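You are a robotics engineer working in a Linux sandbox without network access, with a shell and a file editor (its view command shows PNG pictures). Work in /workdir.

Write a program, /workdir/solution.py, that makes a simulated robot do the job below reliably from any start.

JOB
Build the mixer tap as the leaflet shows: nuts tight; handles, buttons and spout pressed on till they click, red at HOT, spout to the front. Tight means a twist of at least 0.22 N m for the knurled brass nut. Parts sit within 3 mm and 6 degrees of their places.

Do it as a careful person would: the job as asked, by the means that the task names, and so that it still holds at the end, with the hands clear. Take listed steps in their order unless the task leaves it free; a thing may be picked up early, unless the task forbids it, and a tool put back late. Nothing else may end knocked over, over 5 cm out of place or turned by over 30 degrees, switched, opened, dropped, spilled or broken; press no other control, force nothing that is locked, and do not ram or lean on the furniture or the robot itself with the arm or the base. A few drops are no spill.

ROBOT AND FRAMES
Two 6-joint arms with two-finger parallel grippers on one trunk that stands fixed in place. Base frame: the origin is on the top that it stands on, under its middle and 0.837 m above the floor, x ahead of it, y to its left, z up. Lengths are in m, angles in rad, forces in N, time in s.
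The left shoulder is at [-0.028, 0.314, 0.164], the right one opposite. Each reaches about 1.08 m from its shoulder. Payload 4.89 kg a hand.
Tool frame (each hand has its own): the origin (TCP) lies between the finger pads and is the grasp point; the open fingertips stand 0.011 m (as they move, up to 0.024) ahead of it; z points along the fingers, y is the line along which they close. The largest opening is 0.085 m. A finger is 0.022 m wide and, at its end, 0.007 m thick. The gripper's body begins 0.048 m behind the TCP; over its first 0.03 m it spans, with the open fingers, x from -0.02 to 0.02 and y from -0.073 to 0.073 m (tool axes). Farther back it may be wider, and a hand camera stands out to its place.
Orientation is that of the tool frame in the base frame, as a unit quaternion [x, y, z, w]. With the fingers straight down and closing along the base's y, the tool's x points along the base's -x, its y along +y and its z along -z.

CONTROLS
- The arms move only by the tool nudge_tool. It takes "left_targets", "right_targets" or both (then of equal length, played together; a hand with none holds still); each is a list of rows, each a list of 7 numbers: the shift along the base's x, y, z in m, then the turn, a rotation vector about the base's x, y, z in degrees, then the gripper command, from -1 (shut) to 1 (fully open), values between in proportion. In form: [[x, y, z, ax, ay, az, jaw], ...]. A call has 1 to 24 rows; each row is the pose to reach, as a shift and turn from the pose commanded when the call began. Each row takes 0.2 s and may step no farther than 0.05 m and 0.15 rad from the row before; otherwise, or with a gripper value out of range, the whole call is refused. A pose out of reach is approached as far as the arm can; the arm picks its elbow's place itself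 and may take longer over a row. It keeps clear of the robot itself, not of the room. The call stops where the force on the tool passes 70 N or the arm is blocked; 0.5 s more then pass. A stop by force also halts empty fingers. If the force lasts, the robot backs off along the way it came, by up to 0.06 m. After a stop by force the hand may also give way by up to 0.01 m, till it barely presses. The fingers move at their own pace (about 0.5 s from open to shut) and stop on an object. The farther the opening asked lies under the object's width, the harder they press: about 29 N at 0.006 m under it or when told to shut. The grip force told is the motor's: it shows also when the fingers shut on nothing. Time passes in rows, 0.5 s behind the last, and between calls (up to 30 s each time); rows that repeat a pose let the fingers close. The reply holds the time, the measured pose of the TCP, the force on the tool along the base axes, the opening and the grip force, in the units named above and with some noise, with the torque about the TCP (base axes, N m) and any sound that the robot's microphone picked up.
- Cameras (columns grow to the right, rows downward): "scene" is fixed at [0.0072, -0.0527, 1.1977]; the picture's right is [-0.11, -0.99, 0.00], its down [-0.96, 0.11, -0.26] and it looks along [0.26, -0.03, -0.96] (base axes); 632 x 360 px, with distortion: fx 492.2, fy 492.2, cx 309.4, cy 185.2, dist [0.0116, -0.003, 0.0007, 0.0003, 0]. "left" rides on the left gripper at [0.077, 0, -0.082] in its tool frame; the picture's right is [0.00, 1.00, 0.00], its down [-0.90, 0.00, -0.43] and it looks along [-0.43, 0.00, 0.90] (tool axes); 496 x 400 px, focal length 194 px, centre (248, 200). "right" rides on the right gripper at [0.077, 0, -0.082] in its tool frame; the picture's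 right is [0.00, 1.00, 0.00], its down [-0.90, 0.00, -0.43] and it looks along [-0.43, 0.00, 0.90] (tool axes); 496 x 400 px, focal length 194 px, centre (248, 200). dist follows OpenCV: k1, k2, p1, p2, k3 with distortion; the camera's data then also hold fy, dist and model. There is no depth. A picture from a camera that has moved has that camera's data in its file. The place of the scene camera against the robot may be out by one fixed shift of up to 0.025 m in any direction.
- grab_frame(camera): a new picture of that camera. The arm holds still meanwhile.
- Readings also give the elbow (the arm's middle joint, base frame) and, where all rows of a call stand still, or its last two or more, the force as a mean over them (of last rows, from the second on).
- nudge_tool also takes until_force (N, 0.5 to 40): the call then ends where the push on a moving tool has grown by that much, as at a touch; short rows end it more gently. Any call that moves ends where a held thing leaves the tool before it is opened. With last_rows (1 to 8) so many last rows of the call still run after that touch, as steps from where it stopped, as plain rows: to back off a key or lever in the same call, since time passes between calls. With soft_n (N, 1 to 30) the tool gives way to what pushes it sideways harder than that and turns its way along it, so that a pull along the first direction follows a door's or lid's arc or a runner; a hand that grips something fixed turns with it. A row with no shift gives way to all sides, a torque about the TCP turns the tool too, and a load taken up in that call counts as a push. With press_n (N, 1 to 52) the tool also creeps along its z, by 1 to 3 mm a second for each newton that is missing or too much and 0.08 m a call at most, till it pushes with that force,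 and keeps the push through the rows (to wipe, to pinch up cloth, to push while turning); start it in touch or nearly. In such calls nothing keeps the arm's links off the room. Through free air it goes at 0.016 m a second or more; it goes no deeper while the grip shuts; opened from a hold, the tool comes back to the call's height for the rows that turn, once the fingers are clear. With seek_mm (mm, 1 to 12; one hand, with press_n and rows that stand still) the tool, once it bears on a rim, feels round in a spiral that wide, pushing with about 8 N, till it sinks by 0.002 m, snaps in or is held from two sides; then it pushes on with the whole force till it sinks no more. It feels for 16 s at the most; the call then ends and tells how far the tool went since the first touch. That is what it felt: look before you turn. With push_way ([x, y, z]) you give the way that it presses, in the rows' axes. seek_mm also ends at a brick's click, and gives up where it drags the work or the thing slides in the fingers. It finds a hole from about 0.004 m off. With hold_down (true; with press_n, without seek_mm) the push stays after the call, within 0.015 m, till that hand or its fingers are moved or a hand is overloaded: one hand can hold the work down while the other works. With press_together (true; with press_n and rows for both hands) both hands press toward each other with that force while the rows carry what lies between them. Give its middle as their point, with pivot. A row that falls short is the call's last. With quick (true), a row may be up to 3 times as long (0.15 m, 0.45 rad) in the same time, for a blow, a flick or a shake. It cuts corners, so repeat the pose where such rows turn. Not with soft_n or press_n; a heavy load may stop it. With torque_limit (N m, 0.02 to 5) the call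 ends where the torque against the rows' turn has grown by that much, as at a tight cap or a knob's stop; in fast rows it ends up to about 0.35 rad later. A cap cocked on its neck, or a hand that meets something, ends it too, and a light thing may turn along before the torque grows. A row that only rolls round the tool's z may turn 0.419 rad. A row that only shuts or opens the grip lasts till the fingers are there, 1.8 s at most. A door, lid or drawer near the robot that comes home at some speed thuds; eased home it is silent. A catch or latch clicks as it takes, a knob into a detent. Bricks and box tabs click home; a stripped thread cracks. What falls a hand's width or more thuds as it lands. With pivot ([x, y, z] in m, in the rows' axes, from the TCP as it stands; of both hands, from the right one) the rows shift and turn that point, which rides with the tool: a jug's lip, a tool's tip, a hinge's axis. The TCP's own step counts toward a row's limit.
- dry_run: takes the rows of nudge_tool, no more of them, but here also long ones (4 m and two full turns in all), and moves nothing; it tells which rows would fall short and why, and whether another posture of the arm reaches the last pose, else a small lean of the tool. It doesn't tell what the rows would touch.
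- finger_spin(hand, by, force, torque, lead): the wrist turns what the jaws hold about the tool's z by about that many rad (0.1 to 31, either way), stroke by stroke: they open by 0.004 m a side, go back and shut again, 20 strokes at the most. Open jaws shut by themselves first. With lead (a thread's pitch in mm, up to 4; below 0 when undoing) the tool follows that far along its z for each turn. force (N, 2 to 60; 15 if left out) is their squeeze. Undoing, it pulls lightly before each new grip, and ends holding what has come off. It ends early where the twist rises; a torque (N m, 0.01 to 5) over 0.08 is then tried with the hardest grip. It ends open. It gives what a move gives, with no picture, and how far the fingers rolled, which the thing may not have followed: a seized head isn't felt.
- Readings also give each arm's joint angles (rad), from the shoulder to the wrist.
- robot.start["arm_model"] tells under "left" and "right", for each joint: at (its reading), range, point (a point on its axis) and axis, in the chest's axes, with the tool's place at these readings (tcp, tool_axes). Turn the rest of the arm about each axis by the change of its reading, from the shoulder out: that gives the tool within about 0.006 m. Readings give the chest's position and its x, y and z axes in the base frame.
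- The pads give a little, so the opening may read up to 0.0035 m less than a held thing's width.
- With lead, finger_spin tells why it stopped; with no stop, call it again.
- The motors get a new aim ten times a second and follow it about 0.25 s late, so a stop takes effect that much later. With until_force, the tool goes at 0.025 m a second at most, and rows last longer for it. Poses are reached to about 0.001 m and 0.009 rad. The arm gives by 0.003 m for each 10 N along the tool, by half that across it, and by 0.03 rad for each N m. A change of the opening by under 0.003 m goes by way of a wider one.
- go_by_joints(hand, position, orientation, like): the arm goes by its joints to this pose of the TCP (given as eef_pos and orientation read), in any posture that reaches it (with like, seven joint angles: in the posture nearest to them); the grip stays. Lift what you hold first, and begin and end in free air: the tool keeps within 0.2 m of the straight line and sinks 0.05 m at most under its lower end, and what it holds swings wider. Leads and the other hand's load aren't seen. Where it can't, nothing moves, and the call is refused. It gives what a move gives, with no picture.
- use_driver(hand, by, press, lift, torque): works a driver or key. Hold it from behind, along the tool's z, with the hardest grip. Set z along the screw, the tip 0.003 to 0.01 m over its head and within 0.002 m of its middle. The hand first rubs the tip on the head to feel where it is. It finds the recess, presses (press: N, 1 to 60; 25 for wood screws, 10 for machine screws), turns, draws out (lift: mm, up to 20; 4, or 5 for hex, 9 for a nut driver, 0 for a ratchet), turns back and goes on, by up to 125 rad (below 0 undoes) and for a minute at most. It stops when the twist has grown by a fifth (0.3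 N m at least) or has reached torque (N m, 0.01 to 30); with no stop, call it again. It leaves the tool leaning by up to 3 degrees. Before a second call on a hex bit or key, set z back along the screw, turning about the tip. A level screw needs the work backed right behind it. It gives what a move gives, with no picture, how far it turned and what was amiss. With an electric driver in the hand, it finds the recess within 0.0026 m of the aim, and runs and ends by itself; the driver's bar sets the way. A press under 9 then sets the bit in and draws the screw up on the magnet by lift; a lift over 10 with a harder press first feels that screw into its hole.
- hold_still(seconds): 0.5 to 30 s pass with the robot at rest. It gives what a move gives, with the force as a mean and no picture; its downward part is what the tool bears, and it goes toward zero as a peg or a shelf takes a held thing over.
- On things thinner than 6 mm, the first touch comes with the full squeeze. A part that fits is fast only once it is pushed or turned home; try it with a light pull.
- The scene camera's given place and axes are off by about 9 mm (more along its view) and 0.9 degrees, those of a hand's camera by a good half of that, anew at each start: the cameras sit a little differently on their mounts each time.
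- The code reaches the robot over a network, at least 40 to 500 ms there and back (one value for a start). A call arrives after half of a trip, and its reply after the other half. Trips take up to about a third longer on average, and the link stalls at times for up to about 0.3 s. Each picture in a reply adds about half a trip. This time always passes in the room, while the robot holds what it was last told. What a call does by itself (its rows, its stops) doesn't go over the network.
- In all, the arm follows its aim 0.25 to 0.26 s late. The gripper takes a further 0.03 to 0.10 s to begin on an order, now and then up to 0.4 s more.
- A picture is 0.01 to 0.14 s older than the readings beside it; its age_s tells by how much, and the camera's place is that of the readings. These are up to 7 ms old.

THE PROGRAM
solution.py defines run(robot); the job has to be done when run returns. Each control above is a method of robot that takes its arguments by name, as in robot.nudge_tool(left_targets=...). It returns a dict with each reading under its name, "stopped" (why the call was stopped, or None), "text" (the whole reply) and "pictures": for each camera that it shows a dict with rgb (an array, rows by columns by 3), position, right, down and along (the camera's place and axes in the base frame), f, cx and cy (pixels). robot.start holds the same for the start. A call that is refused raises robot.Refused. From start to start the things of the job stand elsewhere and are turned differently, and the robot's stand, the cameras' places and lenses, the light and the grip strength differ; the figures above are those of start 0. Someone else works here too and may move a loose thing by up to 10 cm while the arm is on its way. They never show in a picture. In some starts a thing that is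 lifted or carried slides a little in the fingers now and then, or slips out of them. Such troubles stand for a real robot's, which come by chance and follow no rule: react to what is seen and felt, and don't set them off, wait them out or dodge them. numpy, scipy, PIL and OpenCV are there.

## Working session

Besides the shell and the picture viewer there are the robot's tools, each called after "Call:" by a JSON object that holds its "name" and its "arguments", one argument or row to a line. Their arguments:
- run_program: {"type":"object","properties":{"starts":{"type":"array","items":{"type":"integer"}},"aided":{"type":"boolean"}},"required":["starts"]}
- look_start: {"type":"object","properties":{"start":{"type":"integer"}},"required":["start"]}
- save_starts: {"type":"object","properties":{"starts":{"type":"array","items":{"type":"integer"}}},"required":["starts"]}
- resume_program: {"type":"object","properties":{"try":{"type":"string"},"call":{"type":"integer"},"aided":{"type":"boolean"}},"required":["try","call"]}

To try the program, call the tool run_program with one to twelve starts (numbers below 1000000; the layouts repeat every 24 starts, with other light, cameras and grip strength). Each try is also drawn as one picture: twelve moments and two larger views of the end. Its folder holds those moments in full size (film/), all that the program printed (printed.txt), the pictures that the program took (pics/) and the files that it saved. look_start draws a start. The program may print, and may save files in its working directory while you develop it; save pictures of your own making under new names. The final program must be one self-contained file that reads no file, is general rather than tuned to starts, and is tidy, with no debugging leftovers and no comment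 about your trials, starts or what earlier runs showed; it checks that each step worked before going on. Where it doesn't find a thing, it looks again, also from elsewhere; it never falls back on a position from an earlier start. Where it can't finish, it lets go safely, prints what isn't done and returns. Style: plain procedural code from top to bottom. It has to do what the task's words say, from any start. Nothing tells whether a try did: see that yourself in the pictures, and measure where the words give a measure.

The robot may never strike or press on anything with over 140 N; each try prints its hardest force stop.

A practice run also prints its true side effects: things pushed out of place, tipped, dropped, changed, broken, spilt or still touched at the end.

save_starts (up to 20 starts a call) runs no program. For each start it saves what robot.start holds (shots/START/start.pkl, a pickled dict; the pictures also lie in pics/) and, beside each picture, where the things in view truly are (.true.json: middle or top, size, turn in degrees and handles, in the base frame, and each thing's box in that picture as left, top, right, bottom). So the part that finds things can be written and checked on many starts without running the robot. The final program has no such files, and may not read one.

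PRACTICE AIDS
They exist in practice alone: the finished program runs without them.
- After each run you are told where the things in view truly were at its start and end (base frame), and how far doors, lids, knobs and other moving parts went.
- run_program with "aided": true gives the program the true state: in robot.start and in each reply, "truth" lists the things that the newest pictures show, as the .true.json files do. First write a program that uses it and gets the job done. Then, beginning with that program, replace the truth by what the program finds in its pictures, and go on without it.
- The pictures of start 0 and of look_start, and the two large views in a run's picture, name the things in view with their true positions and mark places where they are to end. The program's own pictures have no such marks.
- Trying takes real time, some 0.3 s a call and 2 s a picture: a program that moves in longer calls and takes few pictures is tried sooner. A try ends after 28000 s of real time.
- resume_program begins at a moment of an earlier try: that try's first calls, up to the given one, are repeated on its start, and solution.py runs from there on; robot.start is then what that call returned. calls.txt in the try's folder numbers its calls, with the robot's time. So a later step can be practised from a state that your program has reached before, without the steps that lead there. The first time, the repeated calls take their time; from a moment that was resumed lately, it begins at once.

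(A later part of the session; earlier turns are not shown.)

```bash
cd /workdir && cat src/k_steps.py src/z_run.py
```

```text
# ---------------------------------------------------------------- taking and setting down

def look_closer(hand, plan):
    """The part as the hand sees it from over its place."""
    view, others, flat = view_from(hand, plan.tcp, plan.tool), without(things(), plan.part), abs(plan.part.axes[2, 2]) > 0.995
    hinges = [] if is_round(plan.part) and flat else [UP]
    guesses = [plan.part] + [upended(plan.part)] * bool(flat and rests_upended(plan.part))
    fits = [fit([view], slide([view], [guess], [EX, EY], 0.004, others), [EX, EY], hinges, others) for guess in guesses]
    mistaken = fits[-1][1] > fits[0][1] + 0.025
    (part,), score = fits[-1 if mistaken else 0]
    now.loose = without(now.loose, plan.part)
    if score < 0.85 * LEAST_LIKENESS[part.kind][0] or colour_match([view], part) < 0.15 * LEAST_LIKENESS[part.kind][1]:
        now.lost_at, now.mirages = middle_of(part), now.mirages + [plan.part]
        raise Trouble(f"the {part.kind} is not where it was")
    now.loose.append(part)
    if mistaken:
        raise Trouble(f"the {part.kind} lies the other way up")
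    return part


def take(plan):
    hand, hold = plan.hand, hold_for(plan.part)
    width, now.jaw[hand] = GRIPS[hold][0], plan.opening
    now.failed.append((plan.tcp, plan.tool))
    part = look_closer(hand, plan)
    spin = part.axes @ plan.part.axes.T
    plan.tcp, plan.tool = part.origin + spin @ (plan.tcp - plan.part.origin), spin @ plan.tool
    now.plan, now.lost_at, plan.part = plan, middle_of(part), part
    straight(hand, level(plan.tcp) + now.aim[hand][0] * UP, plan.tool)
    come_down(hand, plan.tcp, plan.tool)
    set_jaw(hand, 0)
    if not -0.0045 < width_of(hand) - width < (0.0095 if hold == "handle" and not plan.to_seat else 0.0035):
        let_go(hand, max(plan.opening, width_of(hand) + RELEASE))
        raise Trouble(f"the fingers did not get the {part.kind}")
    tcp, tool = pose_of(hand)
    load = shifted(part, -tool.T @ tcp, tool.T)
    load = shifted(load, np.zeros(3), turn(turn_between(load.axes, plan.tool.T @ part.axes) * [1, 0, 1]), tip_reach(width) * UP)
    now.loose, now.load, now.lost_at = without(now.loose, part), shifted(load, -load.origin * EY), None
    now.failed.pop()
    straight(hand, now.aim[hand][0] + 0.02 * UP, step=0.005)


def let_go(hand, opening):
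    now.load = None
    set_jaw(hand, opening)
    lift_clear(hand)


def tool_for(goal, tool):
    """The tool's axes, near to these, in which it holds its load as the goal stands."""
    tool = Rotation.align_vectors(goal.axes[None, :, 2], (tool @ now.load.axes)[None, :, 2])[0].as_matrix() @ tool
    if not is_round(goal):
        x = goal.axes.T @ tool @ now.load.axes[:, 0]
        tool = turn(-goal.axes[:, 2] * wrap(bearing(x), np.pi / 2)) @ tool
    return tool


def refit_load(view):
    """Follows the held part where the view clearly shows that it has slid down or swung in the fingers. Tells whether it has."""
    (held,), view.held = view.held, []
    pads, hinge, (_, low, top) = view.tcp + 0.018 * view.tool[:, 2], view.tool[:, 1], GRIPS[held.kind]
    if held.kind == "spout":
        (held,), _ = fit([view], slide([view], [held], [UP], 0.003), [UP], [hinge, held.axes[:, 2]], about=pads)
    choices = [(fit([view], [held], [], blurs=(0.7,))[1] + 0.11, held)]
    for swing, drop in itertools.product(np.arange(-42, 43, 14) * DEG, np.arange(0, min(top - low, 0.021), 0.005)):
        if held.kind != "seal" and (not swing or drop < 0.006):
            guess = shifted(held, -drop * UP, turn(hinge * swing), pads)
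            (part,), score = fit([view], slide([view], [guess], [UP], 0.003), [UP], [hinge] * bool(swing), about=pads)
            if length(part.origin - held.origin) > 0.0022 or length(turn_between(part.axes, held.axes)) > 0.1:
                choices.append((score - 0.1 * bool(swing), part))
    view.held = [max(choices, key=lambda choice: choice[0])[1]]
    now.load = shifted(view.held[0], -view.tool.T @ view.tcp, view.tool.T)
    return view.held[0] is not held


def set_down(hand, tcp, tool):
    """Lowers the load toward this pose till it touches, and lets go."""
    go(hand, tcp, tool)
    if straight(hand, tcp + 0.008 * UP, step=0.004, until_force=3):
        straight(hand, tcp - 0.008 * UP, step=0.0012, until_force=2.5)
    ease_off(hand)
    part = held_part(hand)
    now.loose.append(part)
    now.lost_at = middle_of(part)
    let_go(hand, width_of(hand) + 0.014)


def put_aside(hand):
    """Stands the load on a free spot, as nearly upright as the arm can; failing that, and a spout, it goes back to where it was taken."""
    upright = np.arctan2(-now.load.axes[0, 2], -now.load.axes[2, 2])
    spots = free_spots(held_part(hand)) if now.load.kind != "spout" and abs(upright) < np.pi / 2 else []
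    for share, spot in itertools.product((1, 0.5, 0), spots):
        ways = ways_to_lay(hand, now.load, width_of(hand), share * upright, spot, things())
        best = (ways.rooms - 0.0005 * abs(ways.rolls - joints_of(hand)[5])).argmax()
        if ways.rooms[best] > 0:
            return set_down(hand, ways.tcps[best], ways.tools[best])
    tool = tool_for(now.plan.part, now.plan.tool)
    set_down(hand, now.plan.part.origin - tool @ now.load.origin, tool)


def drag(plan):
    hand, now.jaw[plan.hand] = plan.hand, 0.0
    part = look_closer(hand, plan)
    tcp, now.lost_at = plan.tcp + part.origin - plan.part.origin, middle_of(part) + plan.shift / 2
    come_down(hand, tcp + 0.008 * UP, plan.tool)
    if not straight(hand, tcp - 0.008 * UP, step=0.0012, until_force=3):
        press(hand, 6)
        straight(hand, now.aim[hand][0] + plan.shift, step=0.004, until_force=9)
        now.loose = without(now.loose, part) + [shifted(part, level(pose_of(hand)[0] - tcp))]
    lift_clear(hand)


def look_for_lost():
    """Looks at the place where something has moved or gone, if there is one."""
    place, now.lost_at = now.lost_at, None
    if place is not None:
        look_again(place, views_round(place))


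# ---------------------------------------------------------------- the job

HOT, MIDDLE, COLD = 1, 2, 3
STATION_NAMES = {HOT: "at HOT", MIDDLE: "in the middle", COLD: "at COLD"}
STEPS = [("seal", HOT), ("seal", MIDDLE), ("seal", COLD), ("cartridge", HOT), ("cartridge", COLD), ("riser", MIDDLE),
         ("nut", HOT), ("nut", COLD), ("nut", MIDDLE), ("cover", HOT), ("cover", COLD), ("handle", HOT), ("handle", COLD),
         ("red button", HOT), ("blue button", COLD), ("spring", MIDDLE), ("collar", MIDDLE), ("spout", MIDDLE)]
# For each kind, heights of its foot (mm): under which it has passed all rims, where the fingers let go, where it ends; and the push (N).
SEATS = {kind: np.array(measures) * [MM, MM, MM, 1] for kind, measures in {
    "seal": (58.7, 55.5, 42, 0), "cartridge": (52, 48, 48, 14), "riser": (52, 48, 48, 14), "nut": (56, 53, 48.5, 5),
    "cover": (50, 46, 46, 5), "handle": (88, 82, 82, 10), "red button": (109, 105, 105, 10), "blue button": (109, 105, 105, 10),
    "spring": (67.7, 63.5, 63.5, 0), "collar": (127.7, 123.5, 123.5, 0), "spout": (144, 134, 134, 12)}.items()}
# The least likeness of a fitted part's edges and of its colour.
SEATED_LIKENESS = {"cartridge": (0.52, 0.3), "riser": (0.5, 0.1), "nut": (0.58, 0.45), "cover": (0.35, 0.25), "handle": (0.27, 0.2),
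                   "red button": (0.5, 0.15), "blue button": (0.5, 0.15), "spring": (0.36, 0.1), "collar": (0.42, 0.1), "spout": (0.33, 0.2)}
CLICKING = ("handle", "red button", "blue button", "spout")
ASIDES = np.vstack([ring(radius * MM, 0, count)[np.arange(count) * 4 % count] for radius, count in ((1.1, 7), (2.3, 11), (3.7, 13))])
THREAD_PITCH, TIGHT, AMPLY_TIGHT, TIGHTEST = 0.0015, 0.22, 0.29, 0.34


def seat_of(kind, station, height):
    axes = now.tap[0].axes @ turn(UP * -np.pi / 2 * (kind == "spout"))
    return thing(kind, level(now.tap[station].origin) + height * UP, axes)


def fitted(kind, station):
    return next((part for part in stack_under(now.tap[station].origin) if part.kind == kind), None)


def views_of_station(station):
    place = level(now.tap[station].origin)
    return views_round(place + top_over(place) * UP)


def perched(views, kind, station):
    """A part that the views show on its station, seated or hanging higher up; None if they show none."""
    heights = np.arange(SEATS[kind][2], top_over(level(now.tap[station].origin)) + 0.004, 0.005)
    found = [measure(views, seat_of(kind, station, height), now.tap) for height in heights]
    found = [(sureness(views, part, score), part) for part, score in found if part.origin[2] > 0.04 and not overlap(part, now.tap)]
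    sure, part = max(found, key=lambda pair: pair[0], default=(0, None))
    return part if sure > 0.9 else None


def look_on_station(kind, station):
    """Looks whether a part that is nowhere else has fallen onto its station."""
    views, seat = views_of_station(station), seat_of(kind, station, SEATS[kind][2])
    if views and kind == "seal":
        now.tap += [seat] * bool(seal_shows(views, seat))
    elif views:
        now.loose += filter(None, [perched(views, kind, station)])


def fetch(kind, station):
    """Takes up a part of this kind in a grip that it can be fitted from; one that lies on the tap goes first.

    An awkward part is first set down elsewhere, or dragged clear.
    """
    for _ in range(6):
        if not loose(kind):
            survey()
        parts = [part for part in loose(kind) if on_slab(now.tap[0], middle_of(part))] or loose(kind)
        seat = seat_of(kind, station, SEATS[kind][1])
        plans = [plan_fitting(part, seat) for part in parts if tilt_of(part.axes) < 4 * DEG or kind == "spout"]
        if any(plans):
            return take(max(filter(None, plans), key=lambda plan: plan.merit))
        if plan := next(filter(None, map(plan_relay, sorted(parts, key=lambda part: tilt_of(part.axes)))), None):
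            take(plan)
            set_down(plan.hand, plan.last_tcp, plan.last_tool)
        elif plan := next(filter(None, map(plan_dragging, parts)), None):
            drag(plan)
        else:
            break
        look_for_lost()
    now.loose, now.mirages = [part for part in now.loose if part.kind != kind], []
    raise Trouble(f"no {kind} can be got hold of")


def sight_tap(view):
    if not refit_tap([view]):
        now.lost_at = now.tap[0].origin
        raise Trouble("the tap is not where it was")


def guide_at(view, station):
    """The part at a station whose axis the next one has to follow, as this view shows it."""
    guide = fitted("riser", station) or fitted("cartridge", station) or now.tap[station]
    others = without(now.tap, guide)
    if guide.kind == "riser":
        (seen,), score = fit([view], [guide], [], [EX, EY], others, (3, 1.5, 1, 0.7), guide.origin)
    elif fitted("nut", station):
        return now.tap[station]
    else:
        (seen,), score = fit([view], [guide], [EX, EY], [], others)
    return seen if score > 0.35 else guide


def sight_station(hand, seat, station):
    """Looks past the load at its station, and gives the part there that is to guide it."""
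    tool, place = now.plan.last_tool, now.tap[station].origin
    foot = level(place) + (top_over(place) + 0.02) * UP - 0.03 * unit(level(tool[:, 0]))
    view = view_from(hand, foot - tool @ now.load.origin, tool)
    if refit_load(view):
        tool = seat.axes.T @ tool_for(seat, tool)
        if ways_to_seat(hand, (-(tool @ now.load.origin)[None], tool[None]), seat, things()).rooms[0] < 0:
            now.plan.to_seat = False
            raise Trouble(f"the {seat.kind} has shifted too far in the fingers")
    sight_tap(view)
    return guide_at(view, station)


def lower_onto(hand, tool, guide, station):
    """Lowers the load along its guide till it has passed all rims. Where it bears on one, it is lifted and tried a little to the side."""
    kind, socket = now.load.kind, level(now.tap[station].origin)
    passed, seated, _, push = SEATS[kind]

    def tcp_at(height):
        along = guide.origin + guide.axes[:, 2] * (height - guide.origin[2])
        return ((along + socket + height * UP) / 2 if kind == "nut" and height < 0.075 else along) - tool @ now.load.origin

    go(hand, tcp_at(top_over(socket)), tool)
    come_down(hand, tcp_at(top_over(socket) + 0.003), tool)
    lowest, centre, aside, asides = 1.0, np.zeros(3), np.zeros(3), list(ASIDES)
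    for _ in range(36 if kind == "spout" else 22):
        if straight(hand, tcp_at(seated - (0.005 if kind in CLICKING else 0.009)) + centre + aside, tool, step=0.0012, until_force=3.5) and kind not in CLICKING:
            raise Trouble(f"the {kind} met no seat")
        if push and not now.clicked:
            press(hand, push)
        height, force = held_part(hand).origin[2], force_on(hand)
        if height < passed or now.clicked:
            return
        if height < lowest - 0.002:
            lowest, centre, aside, asides = height, centre + aside, np.zeros(3), list(ASIDES)
        if force[2] < 2 and length(level(force)) > 1.8:
            centre += 0.0006 * unit(level(force))
        elif force[2] > push / 2 or not push:
            if not asides:
                break
            aside = asides.pop(0)
            lifted = level(now.aim[hand][0]) + tcp_at(height + 0.003) * UP
            play(hand, [(lifted, tool)] + [(tcp_at(height + 0.003) + centre + aside, tool)] * 2)
    raise Trouble(f"the {kind} does not go down to its seat")


def press_home(hand, opening):
    """Presses the load on till it clicks and stays so when the fingers open; where it sticks, it is gripped anew."""
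    kind = now.load.kind
    for push in (10, 15, 21, 12, 18, 24):
        press(hand, push)
        if not now.clicked or kind != "handle":  # fingers that open from that width draw back, and pull unless the push stays on
            ease_off(hand)
        if now.clicked or push > 20:
            was_clicked = now.clicked
            set_jaw(hand, opening)
            if now.clicked:
                return
            straight(hand, now.aim[hand][0] + (GIVE * push if was_clicked else 0.002) * UP)
            set_jaw(hand, 0)
    raise Trouble(f"the {kind} does not click on")


def fit_part(kind, station):
    if not now.load:
        fetch(kind, station)
    hand, opening = now.busy, GRIPS[kind][0] + RELEASE
    guide = sight_station(hand, seat_of(kind, station, SEATS[kind][1]), station)
    seat, now.clicked = seat_of(kind, station, SEATS[kind][1 if kind == "nut" else 2]), False
    lower_onto(hand, tool_for(seat, now.plan.last_tool), guide, station)
    if kind in CLICKING:
        press_home(hand, opening)
    else:
        ease_off(hand)
    now.tap.append(seat)
    let_go(hand, opening)


def seal_shows(views, seal):
    """Whether a seal's colour shows in the part of its socket's bore that the views see."""
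    points, reds = level(seal.origin) + ring(0.0065, 0.048, 24), []
    for view in views:
        at_rim = points + (view.place - points) * 0.008 / (view.place[2] - 0.048)
        shown = in_sight(view, points) & (length(level(at_rim - seal.origin)) < 0.0097)
        reds += list((sample(view.planes, project(view, points)[None])[0] - now.tint[view.hand])[shown, 1])
    return len(reds) > 3 and np.median(reds) > 0.6


def shows_seated(views, kind, station):
    refit_tap(views)
    part = fitted(kind, station)
    if kind == "seal":
        return seal_shows(views, part)
    others, (edges, colour) = without(now.tap, part), SEATED_LIKENESS[kind]
    (seen,), score = fit(views, slide(views, [part], [UP], 0.003, others), [UP], [], others)
    return score > edges and abs(seen.origin[2] - part.origin[2]) < (0.004 if kind == "nut" else 0.0028) and colour_match(views, seen) > colour


def check_seated(kind, station):
    """Looks whether a fitted part is in its place; if it does not show there and turns up elsewhere, it counts as loose again."""
    if shows_seated([take_view(now.busy)], kind, station):
        return
    views = views_of_station(station)
    if not views or shows_seated(views, kind, station):
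        return
    part, wanting = fitted(kind, station), missing(kind)
    now.tap = without(now.tap, part)
    seen = kind != "seal" and perched(views, kind, station)
    if not seen:
        look_again(part.origin, views)
    elif length(seen.origin - part.origin) > 0.004 or tilt_of(seen.axes) > 7 * DEG:
        now.loose.append(seen)
    if missing(kind) <= wanting:
        raise Trouble(f"the {kind} has not stayed in its place")
    if not seen:
        print(f"The {kind} {STATION_NAMES[station]} was felt to seat, but does not show well.")
    now.tap.append(seat_of(kind, station, part.origin[2]))


def twist_on(hand, axis):
    """The torque about the upright through this point with which the fingers turn clockwise."""
    return now.reading[hand + "_torque"][2] + np.cross(pose_of(hand)[0] - axis, force_on(hand))[2]


def tighten(station):
    """Runs the nut down stroke by stroke, then twists it a little at a time till it bears the twist asked for."""
    hand, tcps, tools = plan_turning(fitted("nut", station))
    width, sweep, sink = GRIPS["nut"][0], (len(tcps) - 1) * 10 * DEG, THREAD_PITCH / (2 * np.pi)
    now.jaw[hand] = width + RELEASE
    sight_tap(view_from(hand, fitted("nut", station).origin + tcps[0], tools[0]))
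    nut = fitted("nut", station)
    foot, turned, twists = nut.origin.copy(), 0.0, []
    come_down(hand, foot + tcps[0], tools[0])

    def arc(start, end, step, sink=0.0):
        angles = np.linspace(start, end, int(np.ceil(abs(end - start) / step)) + 1)
        return [(foot + turn(-UP * angle) @ tcps[0] - UP * sink * (angle - start), turn(-UP * angle) @ tools[0]) for angle in angles[1:]]

    def stroke(snug):
        """Grips, turns, lets go and turns back. Gives the angle turned and the most twist that the nut bore at rest."""
        now.jaw[hand], most = 0.0, 0.0
        if snug:
            stay(hand, 2)
            for pose in arc(0, min(sweep, 44 * DEG), 4 * DEG):
                if most < TIGHTEST:
                    play(hand, [pose] * 3)
                    most = max(most, twist_on(hand, foot))
        else:
            play(hand, [now.aim[hand]] + arc(0, sweep, 7.6 * DEG, sink), torque_limit=0.15)
        angle, force, held = -turn_between(tools[0], pose_of(hand)[1])[2], level(force_on(hand)), width_of(hand)
        foot[:] += force * 0.0001 * (length(force) > 4) - UP * sink * angle * (foot[2] > SEATS["nut"][2])
        nut.origin[2], now.jaw[hand] = foot[2], width + RELEASE
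        play(hand, [now.aim[hand]] + arc(angle, 0, 14 * DEG) + [(foot + tcps[0], tools[0])], quick=True)
        if abs(held - width) > 0.004:
            raise Trouble("the fingers did not get the nut")
        return angle, most

    snug = False
    while max(twists, default=0) < (AMPLY_TIGHT if len(twists) < 4 else TIGHT + 0.02):
        if turned > 12 * np.pi or len(twists) > 7:
            raise Trouble("the nut does not get tight")
        angle, twist = stroke(snug)
        turned, twists = turned + max(angle, 0.3), twists + [twist] * bool(twist > 0.12)
        snug = twist > 0.12 if snug else angle < sweep - 6 * DEG
    nut.origin[2] = SEATS["nut"][2]
    lift_clear(hand)


def begin(robot):
    now.robot, now.reading, now.busy = robot, robot.start, "left"
    now.load, now.plan, now.lost_at, now.clicked = None, None, None, False
    now.aim = {hand: pose_of(hand) for hand in HANDS}
    now.jaw = {hand: FULL_OPENING for hand in HANDS}
    now.mount = {hand: np.zeros(6) for hand in HANDS}
    now.tray, now.tap, now.loose, now.tint = None, [], [], {}
    now.failed, now.mirages, now.chance = [], [], np.random.default_rng(0)
    now.leaflet = leaflet_block(np.array([0.49, -0.2, 0]), 0.7)


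def free_hand(keep_load):
    """Takes the hand up out of the work; a load that is not to be kept is put aside."""
    hand = now.busy
    if not now.load and now.jaw[hand] == 0:
        set_jaw(hand, max(width_of(hand) + RELEASE, 0.03))
    lift_clear(hand)
    if now.load and not (keep_load and abs(width_of(hand) - GRIPS[now.load.kind][0]) < 0.0045 and now.plan.to_seat):
        put_aside(hand)


def persist(step, *arguments):
    """Tries a step till it works, freeing the hand and looking about before each new try."""
    for attempt in range(12):
        try:
            if attempt:
                free_hand(attempt % 3)
                look_for_lost()
            return step(*arguments)
        except (Trouble, ArithmeticError, LookupError, ValueError, cv2.error) as trouble:
            last = trouble
    raise Trouble(last)


def do_step(kind, station):
    if not fitted(kind, station) and missing(kind) and not now.load:
        look_on_station(kind, station)
    if not fitted(kind, station):
        fit_part(kind, station)
    check_seated(kind, station)
    if kind == "nut":
        tighten(station)
        check_seated(kind, station)


def clear_hands():
    free_hand(False)
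    park(now.busy)


def run(robot):
    begin(robot)
    to_do = list(STEPS)
    try:
        persist(survey)
        while to_do:
            persist(do_step, *to_do[0])
            to_do.pop(0)
        print("The tap is built.")
    except Trouble as trouble:
        print(f"Stopped, as {trouble}. Not done:", ", ".join(f"{kind} {STATION_NAMES[station]}" for kind, station in to_do))
    try:
        persist(clear_hands)
    except Trouble as trouble:
        print(f"The hands are not clear, as {trouble}.")
```

```bash
cd /workdir && cat src/f_cam.py src/g_fit.py src/i_look.py
```

```text
# ---------------------------------------------------------------- pictures

CAMERA_PLACE, CAMERA_AXES = np.array([0.077, 0, -0.082]), turn(EY * -25.5 * DEG) @ turn(UP * np.pi / 2)
# The edges that show on a finger, in mm from the middle of its pad's tip.
FINGER_EDGES = [[(-11, 0.1, -12), (-11, 0.1, -34)], [(11, 1.55, -8), (11, 1.55, -32)], [(8, 0.8, 0.35), (8, 5, 0.35)]]


def make_view(hand, picture, tcp, tool, width, robot_balls):
    """A hand camera's picture with its colour planes, their slopes and the hand's pose."""
    logs = cv2.GaussianBlur(np.log(picture["rgb"].astype(np.float32) + 10), (0, 0), 0.6)
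    red, green, blue = cv2.split(logs)
    planes = cv2.merge([(red + green + blue) / 3, 1.5 * (red - green), 1.5 * (green - blue)])
    place, axes = tcp + tool @ CAMERA_PLACE, tool @ CAMERA_AXES
    return SimpleNamespace(planes=planes, du=cv2.Sobel(planes, -1, 1, 0, scale=1 / 8), dv=cv2.Sobel(planes, -1, 0, 1, scale=1 / 8),
                           f=picture["f"], centre=np.array([picture["cx"], picture["cy"]]) - 0.5, given=(place, axes),
                           place=place, axes=axes, tcp=tcp, tool=tool, width=width, robot=robot_balls, hand=hand,
                           held=[], cells=None, edges=None)


def correct_view(view, mount):
    place, axes = view.given
    view.place, view.axes = place + axes @ mount[:3] * MM, axes @ turn(mount[3:] * DEG)
    return view


def project(view, points):
    local = (points - view.place) @ view.axes
    return view.centre + view.f * local[..., :2] / np.maximum(local[..., 2:], 0.01)


def rays(view, pixels):
    flat = (pixels - view.centre) / view.f
    return np.concatenate([flat, np.ones_like(flat[..., :1])], -1) @ view.axes.T


def sample(image, pixels):
    grid = pixels.reshape(-1, pixels.shape[-2], 2).astype(np.float32)
    values = cv2.remap(image, grid, None, cv2.INTER_LINEAR, borderMode=cv2.BORDER_REPLICATE)
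    return values.reshape(pixels.shape[:-1] + image.shape[2:])


def in_sight(view, points, margin=MM):
    """Which points lie in the picture and are not hidden by the robot."""
    pixels = project(view, points)
    clear = ((pixels > 2) & (pixels < np.array(view.planes.shape[1::-1]) - 3)).all(-1)
    eye, way = (view.place - view.tcp) @ view.tool, (points - view.place) @ view.tool + 1e-9
    low, high = (corners[:6] for corners in hand_boxes(view.width))
    for mirror in ([1, 1, 1], [1, -1, 1]):
        a, b = (((corners * mirror - eye) / way[..., None, :]) for corners in (low - margin, high + margin))
        enter, leave = np.minimum(a, b).max(-1), np.maximum(a, b).min(-1)
        clear &= ~((enter < leave) & (enter < 1) & (leave > 0)).any(-1)
    centres, radii = view.robot[:, :3] - view.place, view.robot[:, 3]
    passing = unit(points - view.place) @ centres.T
    hit = (dot(centres, centres) - passing ** 2 < radii ** 2) & (passing > 0) & (passing < length(points - view.place)[..., None])
    return clear & ~hit.any(-1)


def keypoints(view):
    grey = view.planes[..., 0]
    grey = np.clip(128 + 170 * (grey - cv2.GaussianBlur(grey, (0, 0), 12)), 0, 255).astype(np.uint8)
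    points, marks = cv2.SIFT_create(2000, contrastThreshold=0.02, enable_precise_upscale=True).detectAndCompute(grey, None)
    pixels = np.array([p.pt for p in points])
    keep = in_sight(view, view.place + rays(view, pixels), 0.006)
    flat = np.column_stack([(pixels - view.centre) / view.f, np.ones(len(pixels))])
    return flat[keep], np.sqrt(marks / marks.sum(1, keepdims=True))[keep]


def finger_edges(views, mount):
    """Points on the edges of the open fingers as the first view has them, the pixels where they show, and the edges' normals."""
    view, width = correct_view(views[0], mount), np.mean([view.width for view in views])
    lines = [(spread(line, 2) * MM + [0, width / 2, tip_reach(width)]) * [1, side, 1] for line in FINGER_EDGES for side in (1, -1)]
    lines = [view.tcp + line @ view.tool.T for line in lines]
    normals = np.vstack([unit(np.gradient(project(view, line), axis=0))[:, ::-1] * [1, -1] for line in lines])
    points, offsets = np.vstack(lines), np.arange(-3, 3.1, 0.25)
    grey = np.exp(np.median([view.planes[..., 0] for view in views], 0))
    across = project(view, points)[:, None] + normals[:, None] * offsets[:, None]
    weights = (sample(grey, across + normals[:, None] / 2) - sample(grey, across - normals[:, None] / 2)) ** 4 + 1e-9
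    return points, project(view, points) + normals * (weights @ offsets / weights.sum(1))[:, None], normals


def calibrate(views):
    """How a hand camera really sits (mm, degrees), by the room and the open fingers; and the points matched."""
    found = [keypoints(view) for view in views]
    pairs = [(i, j, found[i][0][a.queryIdx], found[j][0][a.trainIdx])
             for i, j in itertools.combinations(range(len(views)), 2)
             for a, b in cv2.BFMatcher().knnMatch(found[i][1], found[j][1], k=2) if a.distance < 0.8 * b.distance]
    first, second, flat_a, flat_b = (np.array(column) for column in zip(*pairs))
    places, axes = (np.array([view.given[k] for view in views]) for k in (0, 1))

    def meet(mount):
        """How far (px) the two rays of each match miss each other, where they meet, how far off, and px per m of depth."""
        eyes, looks = places + axes @ mount[:3] * MM, axes @ turn(mount[3:] * DEG)
        a, b = np.einsum("nij,nj->ni", looks[first], flat_a), np.einsum("nij,nj->ni", looks[second], flat_b)
        base, normal = eyes[second] - eyes[first], np.cross(a, b)
        s, t = (dot(np.cross(base, way), normal) / dot(normal, normal) for way in (b, a))
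        points, scale = (eyes[first] + a * s[:, None] + eyes[second] + b * t[:, None]) / 2, views[0].f / np.hypot(s, t)
        return dot(base, unit(normal)) * scale, points, np.minimum(s, t), length(normal) * scale

    def misfit(mount, good, on_top):
        gaps, points, _, parallax = meet(mount)
        return np.concatenate([gaps[good], 0.7 * (points[:, 2] * parallax)[on_top], mount[:3] * 0.02, mount[3:] * 0.1,
                               2 * dot(project(correct_view(views[0], mount), on_fingers) - shown, normals)])

    mount, on_fingers, shown, normals = np.zeros(6), np.zeros((0, 3)), np.zeros((0, 2)), np.zeros((0, 2))
    for gate, soft in ((15, 4), (4, 1), (1.5, 0.3), (1.5, 0.5), (1, 0.3)):
        gaps, points, depth, parallax = meet(mount)
        good = (abs(gaps) < gate) & (depth > 0.07) & (depth < 0.7) & (points[:, 2] > -0.03)
        on_top = good & (points[:, 0] < 0.13) & (abs(points[:, 2]) < 0.004) & (gate < 2)
        mount = least_squares(misfit, mount, loss="cauchy", f_scale=soft, args=(good, on_top)).x
        if gate < 2:
            on_fingers, shown, normals = finger_edges(views, mount)
    gaps, points, depth, parallax = meet(mount)
    return mount, points[good & (abs(gaps) < 0.5) & (parallax > 120)]


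def take_view(hand):
    call("hold_still", seconds=0.5)
    picture = call("grab_frame", camera=hand)["pictures"][hand]
    arms = [with_radius(arm_balls(arm_chain(side, joints_of(side))[0]), ARM_BALLS[:, 2] - 0.004) for side in (hand, other(hand))]
    robot_balls = np.vstack([arms[0][~WRIST], arms[1], trunk_balls()[:11] - [0, 0, 0, 0.016]])
    view = correct_view(make_view(hand, picture, *pose_of(hand), width_of(hand), robot_balls), now.mount[hand])
    view.held = [held_part(hand)] if now.load else []
    return view


# ---------------------------------------------------------------- fitting outlines to pictures

def hidden_by(part, points, eye):
    """Which points the part hides from the eye."""
    way, size = unit(eye - points), part.shape.size
    passing = dot(middle_of(part) - points, way)
    near = (length(points + way * passing[:, None] - middle_of(part)) < size) & (passing > -size)
    hidden = np.zeros(len(points), bool)
    if near.any() and part.kind != "tray":
        steps = np.maximum(passing[near, None] + np.arange(-size, size, 0.001 + size / 40), 0.0015)
        march = points[near, None] + way[near, None] * steps[..., None]
        hidden[near] = inside(part.shape, (march - part.origin) @ part.axes, 0.6 * MM).any(1)
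    return hidden


def edge_lines(view, part):
    """The lines in space along which a part may show an edge in this view."""
    lines = []
    for piece in part.shape.pieces:
        points = part.origin + (piece[:, None, :1] * ring(1, 0) + piece[:, None, 1:] * UP).reshape(-1, 3) @ part.axes.T
        hull = cv2.convexHull(project(view, points).astype(np.float32), returnPoints=False)[:, 0]
        lines.append(points[[*hull, hull[0]]])
    lines += [part.origin + np.vstack([loop, loop[:1]]) @ part.axes.T for loop in part.shape.loops]
    for a, b, radius in part.shape.rods:
        a, b = part.origin + part.axes @ a, part.origin + part.axes @ b
        sight = unit((a + b) / 2 - view.place)
        if length(b - a) < MM:
            lines.append(a + ring(radius, 0, 24)[[*range(24), 0]] @ frame_about(sight).T)
        else:
            lines += [np.array([a, b]) + side * radius * unit(np.cross(sight, b - a)) for side in (1, -1)]
    return lines


def outline(view, parts, others=(), rough=False):
    """Points on the edges that the parts show in this view, with the edges' normals in the picture; if rough, also some hidden ones."""
    points, steps = [], []
    for line in (line for part in parts for line in edge_lines(view, part)):
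        way = np.concatenate([[0], np.cumsum(length(np.diff(project(view, line), axis=0)))])
        at = np.linspace(0, way[-1], int(np.clip(way[-1] / 2.5, min(len(line), 8), 90)) + 1)
        even = np.column_stack([np.interp(at, way, column) for column in line.T])
        points.append((even[1:] + even[:-1]) / 2)
        steps.append(np.diff(even, axis=0))
    points, steps = np.vstack(points), np.vstack(steps)
    keep = np.ones(len(points), bool) if rough else in_sight(view, points)
    for part in [] if rough and parts[0].shape.rods else [*parts, *others]:
        keep[keep] = ~hidden_by(part, points[keep], view.place)
    along = unit(project(view, points + steps / 2) - project(view, points - steps / 2))
    return points[keep], along[keep, ::-1] * [1, -1]


def edge_evidence(views, parts, others, pivot, reach):
    """How clearly an edge shows at each offset (px) from each outline point, and how a shift or turn moves the point."""
    offsets = np.arange(-reach, reach + 0.1, 0.5)
    others = [part for part in others if length(middle_of(part) - pivot) < parts[0].shape.size + part.shape.size + 0.06]
    profiles, slopes = [np.zeros((0, len(offsets)))], [np.zeros((0, 6))]
    for view in views:
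        points, normals = outline(view, parts, [*others, *view.held])
        if len(points):
            pixels = project(view, points)
            across = pixels[:, None] + normals[:, None] * offsets[:, None]
            du, dv, nu, nv = sample(view.du, across), sample(view.dv, across), normals[:, :1, None], normals[:, 1:, None]
            profiles.append(np.maximum(length(du * nu + dv * nv) - 1.5 * length(dv * nu - du * nv), 0))
            shift = np.column_stack([dot(project(view, points + way * 1e-4) - pixels, normals) * 1e4 for way in np.eye(3)])
            slopes.append(np.column_stack([shift, np.cross(points - pivot, shift)]))
    return offsets, np.vstack(profiles), np.vstack(slopes)


def slide(views, parts, ways, reach, others=()):
    """The parts, shifted along the ways by up to the reach to where their outlines lie best on edges."""
    pivot = middle_of(parts[0])
    scale = views[0].f / min(length(view.place - pivot) for view in views)
    steps = np.linspace(-reach, reach, 2 * int(np.clip(reach * scale * 1.3, 2, 14 if len(ways) < 3 else 6)) + 1)
    shifts = np.array(list(itertools.product(steps, repeat=len(ways)))) @ np.array(ways)
    offsets, profiles, slopes = edge_evidence(views, parts, others, pivot, np.ceil(1.7 * reach * scale) + 2)
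    if len(profiles) < 12:
        return parts
    index = np.clip(np.rint((shifts @ slopes[:, :3].T - offsets[0]) * 2).astype(int), 0, len(offsets) - 1)
    scores = (profiles / (profiles + 0.05))[np.arange(len(profiles)), index].mean(1)
    return [shifted(part, shifts[scores.argmax()]) for part in parts]


def fit(views, parts, ways, hinges=(), others=(), blurs=(1.5, 1.0, 0.7), about=None):
    """The parts, moved as one along the ways and about the hinges till their outlines lie on edges, and how well they do."""
    freedoms = np.array([[*way * MM, 0, 0, 0] for way in ways] + [[0, 0, 0, *hinge * 0.03] for hinge in hinges]).reshape(-1, 6)
    for blur in blurs:
        pivot = middle_of(parts[0]) if about is None else about
        offsets, profiles, slopes = edge_evidence(views, parts, others, pivot, np.ceil(3 * blur) + 1)
        if len(profiles) < 12:
            return parts, 0.0
        slopes, amount = slopes @ freedoms.T, np.zeros(len(freedoms))
        weights = (profiles / (profiles.max(1, keepdims=True) + 0.03)) ** 2
        for _ in range(12):
            pull = weights * np.exp(-0.5 * ((offsets - (slopes @ amount)[:, None]) / blur) ** 2)
            amount = np.linalg.solve(slopes.T @ (slopes * pull.sum(1)[:, None]) + 0.02 * np.eye(len(amount)), slopes.T @ (pull @ offsets))
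        twist = amount @ freedoms
        parts = [shifted(part, twist[:3], turn(twist[3:]), pivot) for part in parts]
    clarity = (profiles * (abs(offsets - (slopes @ amount)[:, None]) <= 0.75)).max(1)
    return parts, (clarity / (clarity + 0.05)).mean()


# ---------------------------------------------------------------- keeping track of things

def loose(kind):
    return [part for part in now.loose if part.kind == kind]


def missing(kind):
    """How many parts of this kind are still to be fitted and have no known place."""
    wanted = sum(step[0] == kind for step in STEPS)
    return wanted - sum(part.kind == kind for part in things() + [now.load] * bool(now.load))


def moved_with(parts, before, after):
    return [shifted(part, after.origin - before.origin, after.axes @ before.axes.T, before.origin) for part in parts]


def refit_tap(views):
    """Follows the tap where it has slid a little. Tells whether it is there."""
    tap = slide(views, now.tap, [EX, EY], 0.005)
    tap, score = fit(views, tap, [EX, EY], [UP], blurs=(2, 1, 0.7))
    if score > 0.4:
        now.tap = tap
    return score > 0.4


def refit_tray(views):
    """Follows the tray, and what lies on it, where it has clearly slid. Tells whether it is there."""
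    before = fit(views, [now.tray], [], blurs=(0.7,))[1]
    (tray,), score = fit(views, slide(views, [now.tray], [EX, EY], 0.008), [EX, EY], [UP], blurs=(3, 1.5, 1, 0.7))
    if score > max(before + 0.08, 0.3):
        now.loose = [moved_with([part], now.tray, tray)[0] if on_slab(now.tray, middle_of(part)) else part for part in now.loose]
        now.tray = tray
    return max(before, score) > 0.3


def take_stock(views, bar, place=None):
    """Measures anew the loose parts that the views show, all or those near a place, and takes in missing ones that are surer than the bar.

    Gives the hunches: what looks like a missing part, but not surely enough.
    """
    sight, hunches = sum(cell_worth(view) for view in views), []
    for part in now.loose:
        middle = middle_of(part)
        if at_cells(sight, middle[None])[0] > 1.2 and (place is None or length(level(middle - place)) < 0.1):
            now.loose, near = without(now.loose, part), best_views(views, middle)
            part, score = measure(near, part, things())
            now.loose += [part] * bool(sureness(near, part, score) > 0.9)
    open_top = (room_gap(CELLS + 0.01 * UP) > 0) & (length(CELLS[..., None, :] - trunk_balls()[[0, 4, 8], :3]).min(-1) > 0.08)
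    for kind in filter(missing, RESTS):
        found = find_parts(views, kind, missing(kind), (sight > 0.3) & open_top)
        now.loose += [part for sure, part in found if sure > bar][:missing(kind)]
        hunches += [part for sure, part in found if sure <= bar][:3]
    return hunches


def survey(earlier=()):
    """Looks over the whole top with both hands' cameras, then closely at each hunch.

    The first time, it also finds how the cameras sit, and the leaflet.
    """
    views = {hand: look_over(hand) for hand in ([now.busy] if now.load else ["right", "left"])}
    if not now.tint:
        points, tint = [], {}
        for hand in HANDS:
            now.mount[hand], matched = calibrate(views[hand])
            tint[hand] = counter_tint([correct_view(view, now.mount[hand]) for view in views[hand]])
            points.append(matched)
        now.tint, now.leaflet = tint, find_leaflet(np.vstack(points))
    views = sum(views.values(), list(earlier))
    if not now.tray or not refit_tray(views):
        now.tray = find_tray(views)
    if not now.tap:
        now.tap = find_body(views)
    elif not refit_tap(best_views(views, now.tap[0].origin)):
        now.tap = moved_with(now.tap, now.tap[0], find_body(views)[0])
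    for hunch in take_stock(views, 1.0):
        close = views_round(middle_of(hunch)) if missing(hunch.kind) else []
        if close:
            take_stock(close, 0.9, middle_of(hunch))


def look_again(place, views):
    """Takes stock of a place by these views of it; if a thing is then missing, looks over the whole top."""
    near = lambda part, reach: length(level(part.origin - place)) < reach
    if views and (not near(now.tray, 0.2) or refit_tray(views)) and (not near(now.tap[0], 0.15) or refit_tap(views)):
        take_stock(views, 1.15, place)
        if not any(map(missing, RESTS)):
            return
    survey(views)


def view_from(hand, tcp, tool):
    """A view from this pose, or from as near over it as there is room."""
    go(hand, tcp, tool)
    return take_view(hand)


def views_from(hand, tcp, tool):
    """The view from this pose in a list, which is empty if the hand does not get there."""
    try:
        return [view_from(hand, tcp, tool)]
    except Trouble:
        lift_clear(now.busy)
        return []


def views_round(place, count=4):
    """Views of a place from several sides, by whichever hand gets there."""
    views, yaws = [], bearing(now.aim[now.busy][1][:, 0]) + np.pi + np.array([0, 90, 180, 270, 45, 135, 225, 315]) * DEG
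    for hand, (back, height), yaw in itertools.product([now.busy] + [other(now.busy)] * (not now.load), [(0.04, 0.15), (0.09, 0.2)], yaws):
        tcp, tool = level(place) - back * heading(yaw) + max(height, place[2] + 0.08) * UP, pointing(yaw)
        joints = joints_for(hand, tcp, tool)[None]
        if len(views) < count and not np.isnan(joints[0, 0]) and room_for(hand, joints, FULL_OPENING, [])[0] > 0.015:
            views += views_from(hand, tcp, tool)
    return views
```

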